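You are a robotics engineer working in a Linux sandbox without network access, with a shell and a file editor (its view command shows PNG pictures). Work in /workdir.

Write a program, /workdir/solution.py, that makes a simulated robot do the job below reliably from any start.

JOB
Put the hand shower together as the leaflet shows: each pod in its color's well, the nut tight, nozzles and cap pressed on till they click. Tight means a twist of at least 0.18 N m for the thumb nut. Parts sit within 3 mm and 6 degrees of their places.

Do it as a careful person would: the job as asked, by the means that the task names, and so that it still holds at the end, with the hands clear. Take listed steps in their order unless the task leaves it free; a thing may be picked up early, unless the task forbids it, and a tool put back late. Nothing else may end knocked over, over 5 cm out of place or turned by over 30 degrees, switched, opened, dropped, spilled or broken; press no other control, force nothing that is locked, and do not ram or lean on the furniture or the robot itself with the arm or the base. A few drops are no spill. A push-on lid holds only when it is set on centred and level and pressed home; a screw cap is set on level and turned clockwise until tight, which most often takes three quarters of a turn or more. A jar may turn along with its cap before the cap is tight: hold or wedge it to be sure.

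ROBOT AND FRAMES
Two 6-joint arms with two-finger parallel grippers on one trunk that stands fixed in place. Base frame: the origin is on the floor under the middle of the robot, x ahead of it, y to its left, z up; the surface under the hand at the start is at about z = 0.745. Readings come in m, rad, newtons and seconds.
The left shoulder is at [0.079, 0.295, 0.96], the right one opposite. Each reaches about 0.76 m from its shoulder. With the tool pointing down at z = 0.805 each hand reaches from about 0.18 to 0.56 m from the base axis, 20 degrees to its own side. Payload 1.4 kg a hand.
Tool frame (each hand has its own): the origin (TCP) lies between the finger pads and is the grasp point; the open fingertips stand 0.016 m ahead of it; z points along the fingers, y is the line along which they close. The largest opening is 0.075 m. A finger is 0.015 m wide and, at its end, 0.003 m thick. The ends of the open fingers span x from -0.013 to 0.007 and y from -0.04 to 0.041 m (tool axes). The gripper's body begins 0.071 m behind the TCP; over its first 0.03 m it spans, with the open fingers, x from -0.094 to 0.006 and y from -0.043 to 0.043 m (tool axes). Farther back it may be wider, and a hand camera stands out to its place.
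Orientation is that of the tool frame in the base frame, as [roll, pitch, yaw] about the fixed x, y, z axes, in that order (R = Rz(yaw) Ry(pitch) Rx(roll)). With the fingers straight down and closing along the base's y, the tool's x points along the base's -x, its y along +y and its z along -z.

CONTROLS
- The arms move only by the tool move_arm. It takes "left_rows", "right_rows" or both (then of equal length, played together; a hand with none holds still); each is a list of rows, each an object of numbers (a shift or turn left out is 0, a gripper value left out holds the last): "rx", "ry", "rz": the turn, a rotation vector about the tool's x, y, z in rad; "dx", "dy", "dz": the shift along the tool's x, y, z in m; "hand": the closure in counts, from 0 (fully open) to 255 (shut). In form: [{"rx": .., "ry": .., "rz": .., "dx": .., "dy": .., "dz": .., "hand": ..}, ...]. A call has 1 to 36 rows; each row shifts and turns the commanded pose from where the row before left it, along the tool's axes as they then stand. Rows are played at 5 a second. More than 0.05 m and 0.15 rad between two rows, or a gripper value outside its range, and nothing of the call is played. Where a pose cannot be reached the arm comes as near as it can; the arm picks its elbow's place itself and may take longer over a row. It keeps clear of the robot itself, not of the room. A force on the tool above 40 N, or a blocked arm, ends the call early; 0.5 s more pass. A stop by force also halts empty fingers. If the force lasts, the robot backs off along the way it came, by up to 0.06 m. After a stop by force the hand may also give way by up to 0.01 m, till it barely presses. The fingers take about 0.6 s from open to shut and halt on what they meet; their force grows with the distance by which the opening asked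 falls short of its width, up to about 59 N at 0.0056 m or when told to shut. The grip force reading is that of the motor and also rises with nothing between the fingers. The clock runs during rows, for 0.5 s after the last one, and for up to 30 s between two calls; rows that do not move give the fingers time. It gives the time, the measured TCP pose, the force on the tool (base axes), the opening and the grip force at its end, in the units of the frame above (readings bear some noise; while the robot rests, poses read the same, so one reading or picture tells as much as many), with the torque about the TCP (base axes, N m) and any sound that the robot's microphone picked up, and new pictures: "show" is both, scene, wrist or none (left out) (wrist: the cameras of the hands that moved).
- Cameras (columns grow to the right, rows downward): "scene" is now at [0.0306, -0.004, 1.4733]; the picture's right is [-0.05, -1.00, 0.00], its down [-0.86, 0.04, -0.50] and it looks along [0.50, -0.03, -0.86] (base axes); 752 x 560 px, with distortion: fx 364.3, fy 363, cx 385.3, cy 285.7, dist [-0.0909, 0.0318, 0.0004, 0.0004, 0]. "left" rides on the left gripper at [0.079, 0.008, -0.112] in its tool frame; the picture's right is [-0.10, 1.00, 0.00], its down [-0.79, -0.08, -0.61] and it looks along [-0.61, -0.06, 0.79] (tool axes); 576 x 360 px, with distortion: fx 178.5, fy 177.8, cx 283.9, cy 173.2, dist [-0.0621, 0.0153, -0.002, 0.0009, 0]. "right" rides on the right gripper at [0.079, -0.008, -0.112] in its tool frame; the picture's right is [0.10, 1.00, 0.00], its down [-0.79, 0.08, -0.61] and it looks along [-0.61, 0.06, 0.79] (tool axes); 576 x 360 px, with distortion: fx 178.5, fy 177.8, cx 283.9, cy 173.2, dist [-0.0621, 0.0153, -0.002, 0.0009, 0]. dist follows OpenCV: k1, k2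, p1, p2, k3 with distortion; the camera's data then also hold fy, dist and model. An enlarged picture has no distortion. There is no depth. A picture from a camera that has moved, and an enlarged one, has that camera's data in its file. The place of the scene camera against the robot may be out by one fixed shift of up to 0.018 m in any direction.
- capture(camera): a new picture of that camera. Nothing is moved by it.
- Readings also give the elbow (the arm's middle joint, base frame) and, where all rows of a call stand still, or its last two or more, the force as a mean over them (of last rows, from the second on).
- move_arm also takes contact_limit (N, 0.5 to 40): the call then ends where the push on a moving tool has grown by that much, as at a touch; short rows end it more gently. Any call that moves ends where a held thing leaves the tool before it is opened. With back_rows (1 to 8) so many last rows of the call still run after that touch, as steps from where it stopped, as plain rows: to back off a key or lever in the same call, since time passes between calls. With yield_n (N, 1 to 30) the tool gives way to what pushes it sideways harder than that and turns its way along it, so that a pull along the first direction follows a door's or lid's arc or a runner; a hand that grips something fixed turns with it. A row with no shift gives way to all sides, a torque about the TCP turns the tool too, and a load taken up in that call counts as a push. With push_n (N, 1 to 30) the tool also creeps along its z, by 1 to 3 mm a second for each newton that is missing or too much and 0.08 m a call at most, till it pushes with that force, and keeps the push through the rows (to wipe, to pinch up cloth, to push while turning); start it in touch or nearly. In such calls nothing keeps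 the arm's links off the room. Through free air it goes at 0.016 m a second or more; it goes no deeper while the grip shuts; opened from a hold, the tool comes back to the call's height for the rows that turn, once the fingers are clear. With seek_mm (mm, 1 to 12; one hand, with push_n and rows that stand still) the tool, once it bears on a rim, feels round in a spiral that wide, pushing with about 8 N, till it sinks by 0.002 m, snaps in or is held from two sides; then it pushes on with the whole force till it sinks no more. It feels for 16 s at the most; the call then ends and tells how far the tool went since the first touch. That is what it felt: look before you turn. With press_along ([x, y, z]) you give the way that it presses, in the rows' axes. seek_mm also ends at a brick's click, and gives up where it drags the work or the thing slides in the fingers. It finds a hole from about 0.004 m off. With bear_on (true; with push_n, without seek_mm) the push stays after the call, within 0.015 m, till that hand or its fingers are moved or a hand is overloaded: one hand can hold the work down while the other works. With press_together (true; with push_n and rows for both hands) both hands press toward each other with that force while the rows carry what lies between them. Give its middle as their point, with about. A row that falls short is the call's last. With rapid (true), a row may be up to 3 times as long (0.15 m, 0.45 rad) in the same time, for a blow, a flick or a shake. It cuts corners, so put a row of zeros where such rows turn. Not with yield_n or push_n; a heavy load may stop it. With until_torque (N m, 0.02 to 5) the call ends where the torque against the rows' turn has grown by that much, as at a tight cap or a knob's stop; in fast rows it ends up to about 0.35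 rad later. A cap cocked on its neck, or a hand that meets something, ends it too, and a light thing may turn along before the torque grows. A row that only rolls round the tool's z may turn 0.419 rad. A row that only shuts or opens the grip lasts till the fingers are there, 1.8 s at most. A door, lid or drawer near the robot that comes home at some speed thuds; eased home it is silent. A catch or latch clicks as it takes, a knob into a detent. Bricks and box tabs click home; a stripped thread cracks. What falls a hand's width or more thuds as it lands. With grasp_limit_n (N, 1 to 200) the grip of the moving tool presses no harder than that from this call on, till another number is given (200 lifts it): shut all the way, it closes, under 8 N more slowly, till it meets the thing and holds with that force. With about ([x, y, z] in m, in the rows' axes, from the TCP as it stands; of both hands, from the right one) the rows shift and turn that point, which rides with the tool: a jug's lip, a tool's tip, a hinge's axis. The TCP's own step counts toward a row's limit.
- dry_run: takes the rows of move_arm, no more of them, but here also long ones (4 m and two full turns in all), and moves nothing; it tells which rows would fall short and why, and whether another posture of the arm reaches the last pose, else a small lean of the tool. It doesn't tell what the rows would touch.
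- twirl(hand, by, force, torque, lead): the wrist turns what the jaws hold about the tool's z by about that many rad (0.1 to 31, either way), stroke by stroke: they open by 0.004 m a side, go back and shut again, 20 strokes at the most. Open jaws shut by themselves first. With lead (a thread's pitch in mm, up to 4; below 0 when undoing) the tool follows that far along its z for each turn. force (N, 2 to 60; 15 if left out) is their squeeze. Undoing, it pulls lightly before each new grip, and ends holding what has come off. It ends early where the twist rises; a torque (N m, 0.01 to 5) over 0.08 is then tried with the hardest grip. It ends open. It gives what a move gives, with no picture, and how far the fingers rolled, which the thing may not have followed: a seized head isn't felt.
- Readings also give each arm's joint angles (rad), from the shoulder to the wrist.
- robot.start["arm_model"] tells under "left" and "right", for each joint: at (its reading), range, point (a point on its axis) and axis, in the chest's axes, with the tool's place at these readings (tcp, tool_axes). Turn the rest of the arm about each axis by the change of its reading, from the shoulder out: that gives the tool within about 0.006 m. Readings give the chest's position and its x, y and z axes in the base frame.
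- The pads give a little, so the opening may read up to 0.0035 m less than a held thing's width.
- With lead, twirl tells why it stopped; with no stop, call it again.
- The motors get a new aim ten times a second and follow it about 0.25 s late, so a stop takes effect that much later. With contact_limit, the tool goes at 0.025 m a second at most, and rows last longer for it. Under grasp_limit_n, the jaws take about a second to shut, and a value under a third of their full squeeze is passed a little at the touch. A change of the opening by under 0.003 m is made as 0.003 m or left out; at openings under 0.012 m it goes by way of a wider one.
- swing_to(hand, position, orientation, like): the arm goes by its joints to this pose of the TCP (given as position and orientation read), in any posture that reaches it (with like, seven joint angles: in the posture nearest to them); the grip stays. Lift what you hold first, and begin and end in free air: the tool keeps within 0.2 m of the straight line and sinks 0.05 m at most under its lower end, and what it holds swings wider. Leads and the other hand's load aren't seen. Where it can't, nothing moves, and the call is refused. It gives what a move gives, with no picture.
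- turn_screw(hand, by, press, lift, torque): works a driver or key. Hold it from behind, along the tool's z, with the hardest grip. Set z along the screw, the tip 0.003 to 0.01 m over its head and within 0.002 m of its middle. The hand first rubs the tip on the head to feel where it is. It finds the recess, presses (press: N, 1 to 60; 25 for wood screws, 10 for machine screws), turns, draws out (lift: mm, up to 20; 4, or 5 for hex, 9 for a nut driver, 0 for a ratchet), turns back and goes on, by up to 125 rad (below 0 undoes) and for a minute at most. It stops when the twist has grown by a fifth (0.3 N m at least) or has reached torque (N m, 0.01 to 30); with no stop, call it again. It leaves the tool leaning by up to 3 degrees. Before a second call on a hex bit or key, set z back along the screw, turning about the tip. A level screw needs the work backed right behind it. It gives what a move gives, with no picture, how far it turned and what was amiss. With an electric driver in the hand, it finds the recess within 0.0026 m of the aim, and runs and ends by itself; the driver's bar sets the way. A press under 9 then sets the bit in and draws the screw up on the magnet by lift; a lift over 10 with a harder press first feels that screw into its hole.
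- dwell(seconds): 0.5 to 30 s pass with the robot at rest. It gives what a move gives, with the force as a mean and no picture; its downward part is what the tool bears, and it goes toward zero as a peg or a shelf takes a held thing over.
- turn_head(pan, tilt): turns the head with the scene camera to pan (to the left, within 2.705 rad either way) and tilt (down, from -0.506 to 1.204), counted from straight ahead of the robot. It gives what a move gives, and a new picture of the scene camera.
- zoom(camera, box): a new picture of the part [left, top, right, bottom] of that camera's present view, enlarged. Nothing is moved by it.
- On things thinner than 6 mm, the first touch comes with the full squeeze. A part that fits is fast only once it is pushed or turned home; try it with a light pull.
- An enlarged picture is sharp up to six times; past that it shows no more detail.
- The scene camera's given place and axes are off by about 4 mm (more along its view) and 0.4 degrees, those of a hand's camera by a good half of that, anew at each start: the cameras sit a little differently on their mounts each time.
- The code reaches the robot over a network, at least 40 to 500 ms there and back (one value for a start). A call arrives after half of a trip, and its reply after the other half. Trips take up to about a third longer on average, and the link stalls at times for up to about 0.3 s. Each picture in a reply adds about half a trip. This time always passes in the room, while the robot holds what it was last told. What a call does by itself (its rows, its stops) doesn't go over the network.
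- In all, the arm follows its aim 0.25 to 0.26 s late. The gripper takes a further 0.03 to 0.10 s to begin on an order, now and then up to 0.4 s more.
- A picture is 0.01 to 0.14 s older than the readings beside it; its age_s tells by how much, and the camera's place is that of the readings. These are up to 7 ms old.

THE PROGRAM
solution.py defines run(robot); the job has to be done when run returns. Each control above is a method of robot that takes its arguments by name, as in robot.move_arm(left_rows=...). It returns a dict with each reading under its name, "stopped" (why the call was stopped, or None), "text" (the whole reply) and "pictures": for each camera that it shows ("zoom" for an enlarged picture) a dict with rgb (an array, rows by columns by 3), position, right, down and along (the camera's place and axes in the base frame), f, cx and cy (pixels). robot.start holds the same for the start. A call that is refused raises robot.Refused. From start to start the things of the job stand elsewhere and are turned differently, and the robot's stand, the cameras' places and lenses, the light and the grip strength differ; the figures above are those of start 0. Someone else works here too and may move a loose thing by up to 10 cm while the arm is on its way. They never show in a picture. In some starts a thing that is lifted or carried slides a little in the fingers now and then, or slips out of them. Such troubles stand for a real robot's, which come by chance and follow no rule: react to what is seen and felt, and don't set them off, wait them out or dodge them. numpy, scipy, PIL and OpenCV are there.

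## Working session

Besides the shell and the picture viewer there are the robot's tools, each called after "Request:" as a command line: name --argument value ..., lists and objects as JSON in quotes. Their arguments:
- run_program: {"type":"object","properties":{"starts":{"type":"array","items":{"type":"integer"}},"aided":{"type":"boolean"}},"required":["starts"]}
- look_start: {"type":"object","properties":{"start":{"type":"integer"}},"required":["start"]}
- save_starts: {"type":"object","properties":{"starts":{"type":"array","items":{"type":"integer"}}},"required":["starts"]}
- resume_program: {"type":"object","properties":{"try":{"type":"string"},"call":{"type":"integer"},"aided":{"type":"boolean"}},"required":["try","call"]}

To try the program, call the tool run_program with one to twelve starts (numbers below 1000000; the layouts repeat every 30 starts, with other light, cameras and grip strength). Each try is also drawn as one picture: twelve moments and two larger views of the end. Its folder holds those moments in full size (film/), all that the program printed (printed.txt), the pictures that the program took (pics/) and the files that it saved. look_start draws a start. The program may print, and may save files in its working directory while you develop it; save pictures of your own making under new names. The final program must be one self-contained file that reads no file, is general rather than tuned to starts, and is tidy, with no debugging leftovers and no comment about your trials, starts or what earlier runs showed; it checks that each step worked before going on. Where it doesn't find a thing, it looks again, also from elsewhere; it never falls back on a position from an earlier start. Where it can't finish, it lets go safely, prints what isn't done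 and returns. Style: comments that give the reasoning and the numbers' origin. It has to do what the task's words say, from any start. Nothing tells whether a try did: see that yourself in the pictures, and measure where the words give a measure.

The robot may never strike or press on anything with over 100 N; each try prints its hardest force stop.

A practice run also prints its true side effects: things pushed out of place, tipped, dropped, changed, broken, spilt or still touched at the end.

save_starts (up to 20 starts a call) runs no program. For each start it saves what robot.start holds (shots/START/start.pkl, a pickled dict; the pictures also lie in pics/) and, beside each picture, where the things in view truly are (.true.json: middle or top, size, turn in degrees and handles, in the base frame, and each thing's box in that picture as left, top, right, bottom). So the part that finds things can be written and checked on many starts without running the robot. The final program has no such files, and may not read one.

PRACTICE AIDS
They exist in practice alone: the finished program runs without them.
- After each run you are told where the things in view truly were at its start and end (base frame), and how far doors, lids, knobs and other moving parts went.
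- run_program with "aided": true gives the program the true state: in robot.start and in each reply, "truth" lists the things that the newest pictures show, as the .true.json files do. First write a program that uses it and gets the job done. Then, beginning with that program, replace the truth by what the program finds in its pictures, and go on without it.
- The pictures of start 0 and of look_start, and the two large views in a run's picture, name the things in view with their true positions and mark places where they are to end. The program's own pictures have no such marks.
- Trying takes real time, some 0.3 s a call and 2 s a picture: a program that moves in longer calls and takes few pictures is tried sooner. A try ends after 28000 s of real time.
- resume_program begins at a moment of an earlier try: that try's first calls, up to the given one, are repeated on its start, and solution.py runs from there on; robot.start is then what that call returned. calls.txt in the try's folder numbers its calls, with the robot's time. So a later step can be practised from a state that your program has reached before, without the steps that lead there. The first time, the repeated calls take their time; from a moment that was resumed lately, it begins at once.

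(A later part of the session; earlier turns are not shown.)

```bash
cd /workdir && cat parts/40_arm.py parts/50_hand.py
```

```text
# ---------------------------------------------------------------- the arms

class Chain:
    """Kinematics of one arm, for many poses at once."""
    JOINTS = [0, 1, 3, 4, 5, 6]   # the third of the seven readings is no joint

    def __init__(self, start, side):
        model = start['arm_model'][side]
        chest = frame(start['chest position'], np.transpose(start['chest axes']))
        self.at, self.limits, point, axis = (np.array(model[key], float)[self.JOINTS]
                                             for key in ('at', 'range', 'point', 'axis'))
        self.point = apply(chest, point)
        self.axis = axis @ chest[:3, :3].T / np.linalg.norm(axis, axis=1, keepdims=True)
        axes = Rotation.from_matrix(np.transpose(model['tool_axes'])).as_matrix()
        self.tool = chest @ frame(model['tcp'], axes)
        self.hub = self.point[0, :2]

    def forward(self, q):
        """Tool poses (n x 4 x 4) and Jacobians (n x 6 x 6) for joint angles (n x 6)."""
        q = np.atleast_2d(q)
        steps = np.tile(np.eye(4), (len(q), 6, 1, 1))
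        turns = turn(((q - self.at)[..., None] * self.axis).reshape(-1, 3)).reshape(-1, 6, 3, 3)
        steps[..., :3, :3] = turns
        steps[..., :3, 3] = self.point - np.einsum('njab,jb->nja', turns, self.point)
        for joint in range(1, 6):
            steps[:, joint] = steps[:, joint - 1] @ steps[:, joint]
        axes = np.einsum('njab,jb->nja', steps[..., :3, :3], self.axis)
        points = np.einsum('njab,jb->nja', steps[..., :3, :3], self.point) + steps[..., :3, 3]
        poses = steps[:, 5] @ self.tool
        moves = np.cross(axes, poses[:, None, :3, 3] - points)
        return poses, np.concatenate([moves, axes], 2).transpose(0, 2, 1)

    def solve(self, poses):
        """Joint angles for poses, and how far (rad) each stays from a limit; -1 if out of reach."""
        poses = np.reshape(poses, (-1, 4, 4))
        # Begin from the start's posture, elbow up and hand down, swung round toward the pose.
        q = np.tile(self.at, (len(poses), 1))
        out = poses[:, :2, 3] - self.hub
        swing = np.arctan2(out[:, 1], out[:, 0]) - bearing(self.point[3, :2] - self.hub)
        q[:, 0] += wrap(swing) * self.axis[0, 2]
        q[:, 5] = 0
        for _ in range(25):
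            now, jacobians = self.forward(q)
            miss = np.c_[poses[:, :3, 3] - now[:, :3, 3],
                         turn_vector(poses[:, :3, :3] @ now[:, :3, :3].transpose(0, 2, 1))]
            if np.abs(miss).max() < 1e-6:
                break
            across = jacobians.transpose(0, 2, 1)
            step = np.linalg.solve(across @ jacobians + 1e-5 * np.eye(6), across @ miss[..., None])
            step = step[..., 0] / np.maximum(1, np.abs(step).max(1) / 0.5)
            q = np.clip(q + step, *self.limits.T)
        room = np.minimum(q - self.limits[:, 0], self.limits[:, 1] - q).min(1)
        return q, np.where(np.abs(miss).max(1) < 1e-4, room, -1.0)


class Arm:
    """Moves one arm exactly, in spite of its soft joints and their friction.

    A joint rests until its aim is more than its `play` ahead of it, and then trails by that much.
    So every path is sent with each joint's play added in the direction in which it has to turn.
    """
    # Aim minus reading (rad) while a joint turns forward and backward; medians of many moves.
    PLAY = np.array([(5, 22, 8, 13, 11, 12), (-3, -28, -16, -10, -11, -11)]) * 1e-3
    STIFFNESS = np.array([80, 80, 80, 10, 10, 10.0])     # N m / rad; measured by pressing
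    SLUGGISH = np.array([0, 0, 0, 0.45, 0.45, 0.45])     # rows by which the soft joints trail the rest

    def __init__(self, robot, side):
        self.robot, self.side = robot, side
        self.chain = Chain(robot.start, side)
        self.read(robot.start)
        self.aim = self.q.copy()
        self.clicked = False

    def read(self, reply):
        self.reply = reply
        self.width = reply[self.side + '_width']
        self.force = np.array(reply[self.side + '_force'])
        self.twist = reply[self.side + '_wrist_torque'][2]
        self.pose = frame(reply[self.side + '_position'],
                          Rotation.from_euler('xyz', reply[self.side + '_orientation']).as_matrix())
        # The pose reads finer than the joint angles do, so it corrects them.
        q = np.array(reply[self.side + '_joint angles'])[Chain.JOINTS]
        (model,), (self.jacobian,) = self.chain.forward(q)
        miss = np.r_[self.pose[:3, 3] - model[:3, 3],
                     turn_vector(self.pose[:3, :3] @ model[:3, :3].T) / 2]
        self.q = q + np.linalg.lstsq(self.jacobian, miss, rcond=1e-3)[0]

    def rates(self, point):
        """How a point that rides with the tool (tool frame) moves with each joint."""
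        lever = self.pose[:3, :3] @ point
        return self.jacobian[:3] + np.cross(self.jacobian[3:].T, lever).T

    def send(self, aims, rest=0, hand=None, **options):
        """Play joint aims as rows, one each, and then `rest` rows that stand still."""
        poses = self.chain.forward(np.vstack([self.aim, aims]))[0]
        rows = []
        for before, after in zip(poses, poses[1:]):
            step = inverse(before) @ after
            shift, spin = step[:3, 3], turn_vector(step[:3, :3])
            pieces = int(max(norm(shift) / 0.049, norm(spin) / 0.148)) + 1
            for piece in range(pieces):
                along = turn(-spin * piece / pieces) @ shift / pieces
                rows.append(dict(zip(('dx', 'dy', 'dz', 'rx', 'ry', 'rz'),
                                     map(float, (*along, *spin / pieces)))))
        rows += [{} for _ in range(rest)]
        if hand is not None:
            rows[0]['hand'] = hand
        self.aim = np.atleast_2d(aims)[-1].copy()
        for first in range(0, len(rows), 36):
            self.read(self.robot.move_arm(**{self.side + '_rows': rows[first:first + 36]}, **options))
            self.clicked |= any(word in str(self.reply.get('heard')) for word in ('snap', 'click'))
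            stopped = self.reply['stopped']
            if stopped:
                self.anchor()
                raise Stopped(stopped)

    def anchor(self):
        """After a stop the robot's aim is no longer known; a swing on the spot sets it anew."""
        self.aim = self.q
        with contextlib.suppress(self.robot.Refused):
            self.read(self.robot.swing_to(
                hand=self.side, position=self.pose[:3, 3].tolist(), like=self.reply[self.side + '_joint angles'],
                orientation=Rotation.from_matrix(self.pose[:3, :3]).as_euler('xyz').tolist()))

    def leads(self, path):
        """The aims that make the joints follow a path."""
        aims, at, lead = [], self.q, np.clip(self.aim - self.q, *self.PLAY[::-1])
        for q in path:
            turning = np.abs(q - at) > 1e-3
            lead = np.where(turning, np.where(q > at, *self.PLAY), lead)
            at = np.where(turning, q, at)
            aims.append(at + lead)
        speed = np.gradient([self.q, *path, path[-1]], axis=0)[1:-1]
        speed[-1] = 0
        return aims + speed * self.SLUGGISH

    def follow(self, path, settle=True, push=0.0, **options):
        """Follow a path of joint angles, pushing down with `push` (N) if something bears the hand.

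        Settling aims at the middle of each joint's play in the end, so that none creeps on.
        """
        aims = self.leads(path) - push * self.chain.forward(path)[1][:, 2] / self.STIFFNESS
        tail = [aims[-1], aims[-1], path[-1] + self.PLAY.mean(0)] if settle else []
        self.send([*aims, *tail], **options)

    def between(self, start, end, pace=1.0):
        """A path straight through the joints' space that starts and ends softly.

        At pace 1 its fastest row is as long as a row may be.
        """
        first, last = self.chain.forward([start, end])[0]
        length = max(norm(last[:3, 3] - first[:3, 3]) / 0.045,
                     norm(turn_vector(last[:3, :3] @ first[:3, :3].T)) / 0.14)
        count = int(np.pi / 2 * length / pace) + 1
        share = (1 - np.cos(np.arange(1, count + 1) * np.pi / count)) / 2
        return start + share[:, None] * (end - start)

    def reach(self, poses):
        q, room = self.chain.solve(poses)
        if room.min() < 0:
            raise Trouble(f'the {self.side} arm cannot reach that far')
        return q

    def straight(self, goals, step):
        """A path along straight lines from pose to pose, in rows of about `step`."""
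        poses = []
        for start, end in zip([self.pose, *goals], goals):
            shift = end[:3, 3] - start[:3, 3]
            spin = turn_vector(end[:3, :3] @ start[:3, :3].T)
            count = int(max(norm(shift) / step, norm(spin) / 0.1)) + 1
            poses += [nudged(start, np.r_[shift, spin] * row / count) for row in range(1, count + 1)]
        return self.reach(poses)

    def relax(self):
        """Aim at where the joints are, so that the hand pushes on nothing."""
        self.send([self.q + self.PLAY.mean(0)])


# ---------------------------------------------------------------- a hand and its camera

def backed(poses, rise):
    """Tool poses drawn back along the fingers until they are `rise` higher."""
    along = poses[..., :3, 2]
    return shifted(poses, along * rise / along[..., 2:])


class Hand(Arm):
    """An arm with its gripper and camera.

    The tool truly lies some millimetres and degrees from where it is read, and the scene camera,
    which gives the parts' places, has errors of its own. All of that is kept as the hand's error,
    and is estimated from how standing things look to the hand's camera.
    """
    TIP = np.array([1, 0, 15.5]) * MM    # between the fingertips, in the tool frame
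    WIDEST = 75 * MM
    FOUND = 0.3                          # share of a shape's edges that makes a fit credible

    def __init__(self, robot, side):
        super().__init__(robot, side)
        self.lens = Lens(robot.start['pictures'][side])
        self.mount = self.given_mount = inverse(self.pose) @ self.lens.pose
        self.calibrated = False
        self.error = np.zeros(5)         # shift, and lean about the arm's cross and long axes
        self.doubt = np.diag([12 * MM, 12 * MM, 5 * MM, 3 * DEG, 3 * DEG]) ** 2
        self.looked_from, self.looked_under = self.q, self.force
        self.held = None
        self.grip = np.eye(4)            # pose of the held part in the tool frame

    def truly(self, pose, error):
        out = ray(bearing(pose[:2, 3] - self.chain.hub))
        tilt = error[3] * np.array([-out[1], out[0]]) + error[4] * out
        return nudged(pose, np.r_[error[:3], tilt, 0])

    @property
    def hub(self):
        return self.chain.hub + self.error[:2]

    @property
    def true(self):
        return self.truly(self.pose, self.error)

    def asked(self, poses):
        """What the readings have to say for the tool to be truly at these poses."""
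        return np.array([self.truly(pose, -self.error) for pose in np.reshape(poses, (-1, 4, 4))])

    @property
    def carried(self):
        """Pose of the held part."""
        return self.true @ self.grip

    def skin(self, opening):
        """Points over the hand and what it holds, in the tool frame."""
        points = Fingers(opening).skin(self.mount)
        return np.vstack([points, apply(self.grip, self.held.shape.skin())]) if self.held else points

    # -- moving

    def move(self, *goals, step=8 * MM, **options):
        """Go to true poses, one after the other, along straight lines."""
        self.follow(self.straight(self.asked(goals), step), **options)

    def can_reach(self, poses):
        return self.chain.solve(self.asked(poses))[1] > 0.03

    def lift(self, rise):
        """Go straight up or, at the end of the arm's reach, back along the fingers."""
        up = shifted(self.true, UP * rise)
        self.move(up if self.can_reach(up).all() else backed(self.true, rise), step=12 * MM)

    def wrist_turn(self, shift, point):
        """The turn of the two wrist joints that shifts a point of the tool along the table."""
        step = np.zeros(6)
        step[3:5] = np.linalg.solve(self.rates(point)[:2, 3:5], shift)
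        return step

    def inch(self, shift, point):
        """Shift a point that rides with the tool along the table, to about half a millimetre.

        The big joints stick and then jump by millimetres, so the two wrist joints do it alone.
        A dying shake leaves them in the middle of their play.
        """
        middle = self.q + self.wrist_turn(shift, point) + self.PLAY.mean(0)
        shake = np.linspace(32e-3, 7e-3, 11) * (-1) ** np.arange(11)
        self.send([*middle + np.outer(shake, (0, 0, 0, 1, 1, 0)), middle], rest=1)

    def drift(self, point):
        """How far a point of the tool moves along the table for each unit that a dip lowers it."""
        rate = self.rates(point)[:, 1]
        return rate[:2] / -rate[2]

    def dip(self, depth, point):
        """Lower a point by the shoulder alone: however it sticks, the point keeps to a known line."""
        aim = self.aim.copy()
        aim[1] = self.q[1] + depth / -self.rates(point)[2, 1] + self.PLAY[0, 1]
        self.send(np.linspace(self.aim, aim, 6)[1:], rest=2)

    def stir(self, shift, point, radius):
        """Work a part that rests on a rim toward its hole, which seems to be `shift` away.

        The wrist's aim spirals round that place. Friction lets the part trail the aim as on a
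        leash, so it is first drawn to the middle and then swept round it.
        """
        middle = self.aim + self.wrist_turn(shift, point)
        self.send([middle + self.wrist_turn(radius * share * ray(angle), point) for angle, share in
                   zip(np.arange(20) * np.pi / 4, np.linspace(0.5, 1, 20))] + [middle], rest=1)

    def press(self, force):
        """Push straight down with `force` (N): each joint is aimed beyond where it is by its load."""
        bend = self.jacobian[2] * -force / self.STIFFNESS
        half = np.ptp(self.PLAY, axis=0) / 2
        aim = self.q + bend + self.PLAY.mean(0) + half * np.tanh(bend / half)
        self.send(np.linspace(self.aim, aim, 4)[1:], rest=2)

    def open(self, opening):
        counts = int(np.clip(round(255 * (1 - opening / self.WIDEST)), 0, 255))
        self.send([self.aim], hand=counts, grasp_limit_n=200)

    def shut(self):
        # Enough to press a nozzle home by friction, which takes 14 N.
        self.send([self.aim], hand=255, grasp_limit_n=40)

    def spans(self, kind):
        """Whether the opening is that of a kind of part; the pads give by up to 3.5 mm."""
        return abs(self.width / MM - kind.width) < 5

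    # -- seeing

    def look(self, points):
        """An enlarged picture round some points (base frame)."""
        # The errors change with posture and load, and a little with every move (the gears' backlash).
        moved = min(1.0, norm((self.q - self.looked_from)[1:5]))
        load = abs(self.force[2] - self.looked_under[2])
        self.doubt = self.doubt + np.diag([*[(0.2 + 5 * moved) * MM] * 2,
                                           (0.3 + 2.5 * moved + 0.4 * load) * MM,
                                           *[(0.05 + 0.7 * moved + 0.04 * load) * DEG] * 2]) ** 2
        self.looked_from, self.looked_under = self.q, self.force
        box = self.lens.box(apply(inverse(self.true @ self.mount), points))
        picture = Picture(self.robot.zoom(camera=self.side, box=box)['pictures']['zoom'])
        self.pose = picture.pose @ inverse(self.given_mount)
        return picture

    def calibrate(self):
        """Find how the camera sits on its mount from how it sees the open fingers."""
        self.open(self.WIDEST)
        outline = Fingers(self.width).outline()
        picture = self.look(apply(self.true, outline.lines.reshape(-1, 3) * MM * (1, 1.1, 1)))
        match = picture.fit(outline, lambda x: inverse(nudged(self.mount, x)),
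                            np.diag([2.5 * MM] * 3 + [0.25 * DEG] * 3) ** 2)
        if match.quality > self.FOUND:
            self.mount, self.calibrated = nudged(self.mount, match.x), True

    def screens(self, picture, with_held):
        """What the fingers and the held part hide: as a test for edge points and as a mask."""
        solids = [(Fingers(self.width), np.eye(4))]
        if with_held and self.held:
            solids.append((self.held.shape, self.grip))

        def hidden(pose, points):
            covered = np.zeros(len(points), bool)
            for solid, place in solids:
                from_camera = inverse(place) @ self.mount
                covered |= solid.hides(from_camera[:3, 3], apply(from_camera @ pose, points))
            return covered

        columns, rows = np.meshgrid(*(np.arange(1.5, size, 4) for size in picture.size))
        rays = (np.c_[columns.ravel(), rows.ravel()] - picture.centre) / picture.focal
        mask = hidden(np.eye(4), 0.5 * np.c_[rays, np.ones(len(rays))]).reshape(rows.shape)
        mask = cv2.dilate(mask.astype(np.float32), np.ones((3, 3)))
        return hidden, cv2.resize(mask, tuple(picture.size))

    def measure(self, picture, part):
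        """Fit a standing part: corrects its place and this hand's errors. Tells if it was found."""
        cov = np.zeros((8, 8))
        cov[:3, :3] = np.diag([part.doubt, part.doubt, max(1.5 * DEG, 8 * part.doubt)]) ** 2
        cov[3:, 3:] = self.doubt

        def pose_of(x):
            camera = self.truly(self.pose, self.error + x[3:]) @ self.mount
            return inverse(camera) @ standing(part.xy + x[:2], part.yaw + x[2])

        match = picture.fit(part.shape, pose_of, cov, *self.screens(picture, with_held=True))
        if match.quality < self.FOUND:
            return False
        part.xy, part.yaw, part.doubt = part.xy + match.x[:2], part.yaw + match.x[2], 1.5 * MM
        self.error, self.doubt = self.error + match.x[3:], match.cov[3:, 3:]
        return True

    def feel(self, picture, doubt):
        """Fit the held part: corrects how it sits in the fingers. Tells if it was found."""
        # The pads centre the part and square it; it can slide and swivel between them.
        cov = np.diag([doubt, 0.3 * doubt, doubt, 3 * doubt, 10 * doubt, 10 * doubt]) ** 2
        match = picture.fit(self.held.shape, lambda x: inverse(self.mount) @ nudged(self.grip, x),
                            cov, *self.screens(picture, with_held=False))
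        if match.quality < self.FOUND:
            return False
        self.grip = nudged(self.grip, match.x)
        return True

    def inspect(self, picture, body, seat, rest):
        """Fit a part in its seat among the `rest`: its rise and turn there, or None if it is not seen."""
        to_camera = inverse(self.true @ self.mount)
        to_body = inverse(to_camera @ body.pose)
        behind_fingers, blind = self.screens(picture, with_held=False)

        def hidden(pose, points):
            return behind_fingers(pose, points) | rest.hides(to_body[:3, 3], apply(to_body @ pose, points))

        match = picture.fit(seat.kind.shape,
                            lambda x: to_camera @ nudged(seat.pose(body), np.r_[x[:3], 0, 0, x[3]]),
                            np.diag([0.4 * MM, 0.4 * MM, 3 * MM, 3 * DEG]) ** 2, hidden, blind)
        return match.x[2:] if match.quality > self.FOUND else None
```

```bash
cd /workdir && cat parts/60_table.py parts/70_plan.py parts/80_job.py
```

```text
# ---------------------------------------------------------------- what stands on the table

class Table:
    """The parts, the things that are none of our business, and the free room between them."""

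    def __init__(self):
        self.body = None
        self.loose = []
        self.others = np.zeros((0, 5))
        self.inland = None       # map of the distance to the table's edge

    def tubes(self, without=()):
        """Everything in the way as upright tubes: x, y, inner and outer radius, top (m)."""
        return np.vstack([self.others] + [part.tubes() for part in (self.body, *self.loose)
                                          if part and part not in without])

    def clearance(self, poses, skin, without=()):
        """For each tool pose, the least distance between the skin's points and anything standing."""
        tubes = self.tubes(without)
        extent = np.linalg.norm(skin, axis=1).max() + 0.04
        gaps = []
        for pose in np.reshape(poses, (-1, 4, 4)):
            near = tubes[np.linalg.norm(tubes[:, :2] - pose[:2, 3], axis=1) < extent + tubes[:, 3]]
            points = apply(pose, skin)[:, None]
            radius = np.linalg.norm(points[..., :2] - near[:, :2], axis=2)
            aside = np.maximum(radius - near[:, 3], near[:, 2] - radius)
            gaps.append(np.maximum(aside, points[..., 2] - near[:, 4]).min(initial=0.04))
        return np.array(gaps)

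    def margin(self, points):
        """How far points (x, y) are from the table's edge."""
        cells = ((Overview.FAR_LEFT - points) / MM).astype(int)
        return self.inland[tuple(cells.clip(0, np.array(self.inland.shape) - 1).T)]


# ---------------------------------------------------------------- choosing how to grip and go

def around(part_pose, kind, margin):
    """Points round a part, for framing it in a picture."""
    reach = kind.radius * MM + margin
    return apply(part_pose, [(*reach * ray(angle), z) for angle in np.arange(8) * np.pi / 4
                             for z in (0, kind.height * MM)])


class Planner:
    """Chooses hands, grips, paths and places by reach and clearance."""
    TILTS = np.array([0, 8, 16, 24, 32, 40, 46, 50]) * DEG
    STEEPEST = 17 * DEG      # a part held more aslant than this is not fitted but gripped anew
    GAPE = 7 * MM            # between each pad and a part as the fingers go down round it
    RELEASE = 3.5 * MM       # and as they leave it
    OVER = 16 * MM           # height at which a hand or a held part arrives over its target

    def __init__(self, table, hands):
        self.table, self.hands = table, hands

    def cost(self, hand, poses, high, skin, without, spare=1.0):
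        """Cost of working at tool poses that are approached from `high`; inf where it cannot be."""
        out = poses[:, :3, 3] - (*hand.hub, 0)
        out *= (1, 1, 0) / np.linalg.norm(out[:, :2], axis=1, keepdims=True)
        # The pose has to stay in reach when the camera has corrected it by a centimetre.
        q, room = hand.chain.solve(hand.asked(shifted([poses, high], spare * 12 * MM * out)))
        room = room.reshape(2, -1).min(0)
        cost = np.full(len(poses), np.inf)
        for i in np.flatnonzero(room > spare * 0.08):
            gap = self.table.clearance([poses[i], (poses[i] + high[i]) / 2], skin, without).min()
            over_table = apply(poses[i], skin[skin[:, 2] < 0])[:, 2].min() - TABLE
            if gap > 1.5 * MM and over_table > 8 * MM:
                cost[i] = 0.3 * abs(q[i, 5]) + 0.25 * max(0, 10 - gap / MM) + 2 * max(0, 0.3 - room[i])
        return cost

    def grasp(self, part, yaw, tilt, side):
        """The tool's pose round a standing part; the fingers lean toward `yaw` by `tilt`."""
        kind = part.kind
        axes = turn(UP * yaw) @ turn((0, -tilt, 0)) @ DOWN
        # Leaning dips the corner of the fingertips, which lies 5.5 mm off their middle.
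        tip = np.r_[part.xy, TABLE + max(kind.tip, 2.5 + 5.5 * np.sin(tilt)) * MM]
        return frame(tip + axes @ ((0, side * kind.offset * MM, 0) - Hand.TIP), axes)

    def approach(self, kind):
        """How far the fingers come down from where they first see a part."""
        return (max(kind.height, 26) - kind.tip) * MM + self.OVER

    def grasps(self, hand, part):
        """Ways for a hand to take a part, cheapest first: (cost, yaw, tilt, side)."""
        kind = part.kind
        yaws = bearing(part.xy - hand.hub) + np.arange(-105, 106, 15) * DEG
        if kind is SHOWER:
            # With the pads along the handle its weight cannot swivel the post between them.
            yaws = part.yaw + np.array([-90, 90]) * DEG
        ways = list(itertools.product(yaws, self.TILTS, (1, -1) if kind.offset else (1,)))
        poses = np.array([self.grasp(part, *way) for way in ways])
        skin = Fingers(kind.width * MM + 2 * self.GAPE).skin(hand.mount)
        costs = self.cost(hand, poses, backed(poses, self.approach(kind)), skin, (part,))
        costs += [way[1] / DEG / 8 for way in ways]
        return [(costs[i], *ways[i]) for i in np.argsort(costs) if np.isfinite(costs[i])]

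    def setting(self, hand, part, grip, target, spare=1.0):
        """The cheapest way to set a held part on a target: cost and the part's yaw."""
        yaws = target.yaws
        poses = np.array([standing(target.xy, yaw, target.height) @ inverse(grip) for yaw in yaws])
        skin = Fingers(part.kind.width * MM + 2 * self.RELEASE).skin(hand.mount)
        high = shifted(poses, UP * (target.over - target.height))
        costs = self.cost(hand, poses, high, skin, (part,), spare)
        return costs.min(), yaws[costs.argmin()]

    def transfer(self, part, target, steepest=np.pi, hands=None):
        """The cheapest (hand, way of gripping) that takes a part to a target, or None."""
        options = [(cost, hand, way) for hand in hands or self.hands
                   for cost, *way in self.grasps(hand, part) if way[1] <= steepest]
        best, choice = np.inf, None
        for cost, hand, way in sorted(options, key=lambda option: option[0]):
            if cost < best:
                grip = inverse(self.grasp(part, *way)) @ part.pose
                cost += self.setting(hand, part, grip, target)[0]
                if cost < best:
                    best, choice = cost, (hand, way)
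        return choice

    def route(self, hand, goal):
        """A path to a true pose: the lowest one that passes well over everything."""
        skin = hand.skin(max(hand.width, 30 * MM))
        without = (hand.held,)
        ends = np.array([hand.true, goal])
        wanted = min(20 * MM, self.table.clearance(ends, skin, without).min() - 2 * MM)
        last = hand.reach(hand.asked(goal))[0]
        best, path = -np.inf, None
        for rise in (0, 0.025, 0.05, 0.08, 0.12, 0.17):
            stops = [hand.q]
            for end in ends:
                # High up the reach is shorter, so a raised pose may have to be drawn in.
                lift = max(0, ends[:, 2, 3].min() + rise - end[2, 3])
                inward = np.r_[ray(bearing(hand.hub - end[:2, 3])), 0]
                q, room = hand.chain.solve(hand.asked([shifted(end, UP * lift + inward * pull)
                                                       for pull in np.arange(0, 0.2, 0.02)]))
                if lift > 0 and room.max() > 0.03:
                    stops.append(q[np.argmax(room > 0.03)])
            legs = list(zip(stops, stops[1:] + [last]))
            fine = np.vstack([hand.between(*leg, pace=0.3) for leg in legs])
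            poses = [hand.truly(pose, hand.error) for pose in hand.chain.forward(fine)[0]]
            lowest = min(apply(pose, skin)[:, 2].min() for pose in poses) - TABLE
            gap = min(lowest + 10 * MM, self.table.clearance(poses, skin, without).min())
            if gap > best:
                best, path = gap, np.vstack([hand.between(*leg) for leg in legs])
            if gap >= wanted:
                break
        return path


@dataclass
class Target:
    """Where a part is to be set: the heights of its foot there and on arrival, its possible yaws."""
    xy: np.ndarray
    height: float
    over: float
    yaws: np.ndarray


# ---------------------------------------------------------------- looking round and moving parts

ROUND = np.arange(24) * 15 * DEG     # the yaws tried for a part whose yaw is free


class Handler:
    """Finds, takes and sets down parts; one hand works at a time while the other waits aside."""

    def __init__(self, robot):
        self.robot = robot
        self.hands = [Hand(robot, side) for side in ('left', 'right')]
        self.table = Table()
        self.planner = Planner(self.table, self.hands)
        self.out = list(self.hands)      # hands that are over the table
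        self.todo = list(ORDER)
        self.seats = []
        self.well_colours = None

    def travel(self, hand, goal):
        self.park(but=hand)
        self.out = [hand]
        hand.follow(self.planner.route(hand, goal))

    def park(self, but=None):
        """Take hands aside, out of each other's way and of the scene camera's view."""
        for hand in [hand for hand in self.out if hand is not but]:
            outward = np.sign(hand.hub[1])
            rest = frame((*hand.hub + (0.07, outward * 0.2), TABLE + 0.235),
                         turn(UP * outward * 50 * DEG) @ DOWN)
            hand.follow(self.planner.route(hand, rest), settle=False)
            self.out.remove(hand)

    def overview(self, camera, lens, correction=np.eye(4)):
        """The table from a camera's present place, from tiles that are enlarged three times."""
        area = np.linspace(Overview.NEAR_RIGHT, Overview.FAR_LEFT, 5).T
        marks = [(x, y, TABLE) for x, y in itertools.product(*area)]
        pixels = lens.project(apply(inverse(lens.pose), marks)).clip(0, lens.size)
        size = lens.size / 3
        corners = [np.linspace(low, high - step, int(np.ceil((high - low) / step - 1e-6)))
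                   for low, high, step in zip(pixels.min(0), pixels.max(0), size)]
        boxes = [np.r_[corner, corner + size].tolist() for corner in itertools.product(*corners)]
        return Overview([self.robot.zoom(camera=camera, box=box)['pictures']['zoom'] for box in boxes],
                        correction)

    def survey(self):
        """Look the table over until the body and the part that is next have been found."""
        table = self.table

        def has_next():
            return not self.todo or any(part.kind is self.todo[0] for part in table.loose)

        self.park()
        for pan in (0.0, 0.35, -0.35):
            reply = self.robot.turn_head(pan=pan, tilt=0.95)
            view = self.overview('scene', Lens(reply['pictures']['scene']))
            found = view.find(self.todo, assembled(self.seats))
            table.body = next((part for part in found if part.kind is SHOWER), None)
            table.loose = [part for part in found if part is not table.body]
            if pan == 0:
                table.inland, table.others = view.ground(found)
            if table.body:
                self.well_colours = self.well_colours or view.well_colours(table.body)
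                if has_next():
                    return
        if not table.body:
            raise Trouble('the body is not to be seen')
        # The hands' cameras see behind the things that hide a part from the head.
        for hand, aside in itertools.product(self.hands, (0.06, 0.3)):
            self.travel(hand, frame((0.36, np.sign(hand.hub[1]) * aside, TABLE + 0.2), DOWN))
            lens = Lens(self.robot.capture(camera=hand.side)['pictures'][hand.side])
            view = self.overview(hand.side, lens, hand.true @ hand.mount @ inverse(lens.pose))
            for part in view.find(self.todo, table.body.shape):
                if part.kind is self.todo[0] and norm(part.xy - table.body.xy) > 0.06:
                    part.doubt = 12 * MM
                    return table.loose.append(part)
        raise Trouble(f'the {self.todo[0].name} is not to be seen')

    def sight(self, hand, part, doubt):
        """Measure a standing part with a hand's camera; gives the picture."""
        part.doubt = max(part.doubt, doubt)
        margin = 3 * np.sqrt(part.doubt ** 2 + hand.doubt[0, 0]) + 8 * MM
        picture = hand.look(around(part.pose, part.kind, margin))
        if not hand.measure(picture, part):
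            raise Trouble(f'the {part.kind.name} is not where it was')
        return picture

    def check_hold(self, hand):
        kind = hand.held.kind
        if not hand.spans(kind):
            raise Trouble(f'the {kind.name} is not in the fingers')
        picture = hand.look(around(hand.carried, kind, 5 * MM))
        if not (hand.feel(picture, 1.5 * MM) or hand.feel(picture, 5 * MM)):
            raise Trouble(f'the {kind.name} has shifted in the fingers')

    def approach(self, hand, part, way):
        """Bring the open fingers above a part and measure it."""
        planner = self.planner
        self.travel(hand, backed(planner.grasp(part, *way), planner.approach(part.kind)))
        if not hand.calibrated:
            hand.calibrate()
        hand.open(part.kind.width * MM + 2 * planner.GAPE)
        self.sight(hand, part, 5 * MM)

    def take(self, hand, part, way):
        kind, planner = part.kind, self.planner
        self.approach(hand, part, way)
        if kind is SHOWER:
            way = (way[0] + wrap(part.yaw + np.pi / 2 - way[0], np.pi), *way[1:])
        goal, miss = planner.grasp(part, *way), np.zeros(3)
        for back in (planner.approach(kind) - 8 * MM, 12 * MM, 12 * MM, 12 * MM):
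            # A short correction would drown in the joints' friction, so the hand comes down anew.
            hand.move(backed(goal, back), shifted(goal, 0.6 * miss))
            self.sight(hand, part, 2.5 * MM)
            goal = planner.grasp(part, *way)
            miss = goal[:3, 3] - hand.true[:3, 3]
            askew = norm(turn_vector(goal[:3, :3] @ hand.true[:3, :3].T))
            if norm(miss[:2]) < 4 * MM and abs(miss[2]) < 1.6 * MM and askew < 1.5 * DEG:
                break
        if norm(miss[:2]) > 1.5 * MM:
            hand.inch(miss[:2], Hand.TIP)
        hand.shut()
        hand.held, hand.grip = part, inverse(hand.true) @ part.pose
        hand.grip[1, 3] = -way[2] * kind.offset * MM
        hand.lift(45 * MM)
        self.check_hold(hand)

    def over(self, hand, target):
        """Carry the held part to above a target; gives the yaw that it is to have there."""
        for spare in (1, 0.2):
            cost, yaw = self.planner.setting(hand, hand.held, hand.grip, target, spare)
            if np.isfinite(cost):
                self.travel(hand, standing(target.xy, yaw, target.over) @ inverse(hand.grip))
                self.check_hold(hand)
                return yaw
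        raise Trouble(f'the {hand.held.kind.name} cannot be set down as it is held')

    def let_go(self, hand):
        hand.relax()
        hand.open(hand.width + 2 * self.planner.RELEASE + 2 * MM)
        hand.held = None

    def put(self, hand, target):
        """Set the held part down on the table."""
        part = hand.held
        yaw = self.over(hand, target)
        hand.move(standing(target.xy, yaw, 8 * MM) @ inverse(hand.grip), step=10 * MM, settle=False)
        hand.move(standing(target.xy, yaw, -5 * MM) @ inverse(hand.grip), step=3 * MM, settle=False, rest=1)
        part.xy, part.yaw = hand.carried[:2, 3], bearing(hand.carried[:2, 0])
        self.let_go(hand)
        hand.lift(self.planner.approach(part.kind))
        self.sight(hand, part, 4 * MM)

    def free_spots(self, part, keep_off=()):
        """Targets on free table where an upright hand can take a part again, best first."""
        table = self.table
        spots = np.mgrid[0.2:0.56:0.015, -0.5:0.5:0.015].reshape(2, -1).T
        tubes = np.vstack([table.tubes(without=(part,)), *keep_off])
        gap = np.linalg.norm(spots[:, None] - tubes[:, :2], axis=2) - tubes[:, 3]
        gap = (gap - 25 * MM * (tubes[:, 4] > TABLE + 0.05)).min(1)
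        gap = np.minimum(gap, table.margin(spots) + 10 * MM) - part.kind.radius * MM
        # From there a hand that also reaches the body should be able to take it.
        away = np.min([np.abs(np.linalg.norm(spots - hand.hub, axis=1) - 0.36)
                       + 2 * max(0, norm(table.body.xy - hand.hub) - 0.47) * (not keep_off)
                       for hand in self.hands], axis=0)
        cost = (np.maximum(0, 0.045 - gap) * 10 + np.maximum(0, away - 0.07) * 5
                + np.linalg.norm(spots - part.xy, axis=1))
        cost[gap < 18 * MM] = np.inf
        for _ in range(12):
            if np.isfinite(cost.min()):
                spot = spots[cost.argmin()]
                yield Target(spot, 0, 45 * MM, ROUND)
                cost[np.linalg.norm(spots - spot, axis=1) < 0.04] = np.inf

    def shift(self, part, targets):
        """Move a part to the first of these targets that a hand can take it to; tells if one could."""
        for target in targets:
            choice = self.planner.transfer(part, target)
            if choice:
                self.take(choice[0], part, choice[1])
                self.put(choice[0], target)
                return True
        return False

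    def ferry(self, part, keep_off=()):
        if not self.shift(part, self.free_spots(part, keep_off)):
            raise Trouble(f'there is no way to move the {part.kind.name}')

    def withdraw(self):
        """After trouble: get the hands clear, and put back what one of them still holds."""
        for hand in self.out:
            part = hand.held
            if not part or hand.width < 4 * MM:
                self.let_go(hand)
            low = apply(hand.true, hand.skin(hand.width))[:, 2].min() - TABLE
            if low < 0.1:
                # Higher than the finished shower, whatever the hand was in or beside.
                hand.lift(0.105 - low)
            if hand.held:
                yaws = np.array([part.yaw]) if part.kind is SHOWER else ROUND
                for target in (Target(part.xy, 0, 55 * MM, yaws), *self.free_spots(part)):
                    if np.isfinite(self.planner.setting(hand, part, hand.grip, target, 0.2)[0]):
                        return self.put(hand, target)
                raise Trouble(f'there is no place for the {part.kind.name}')
```

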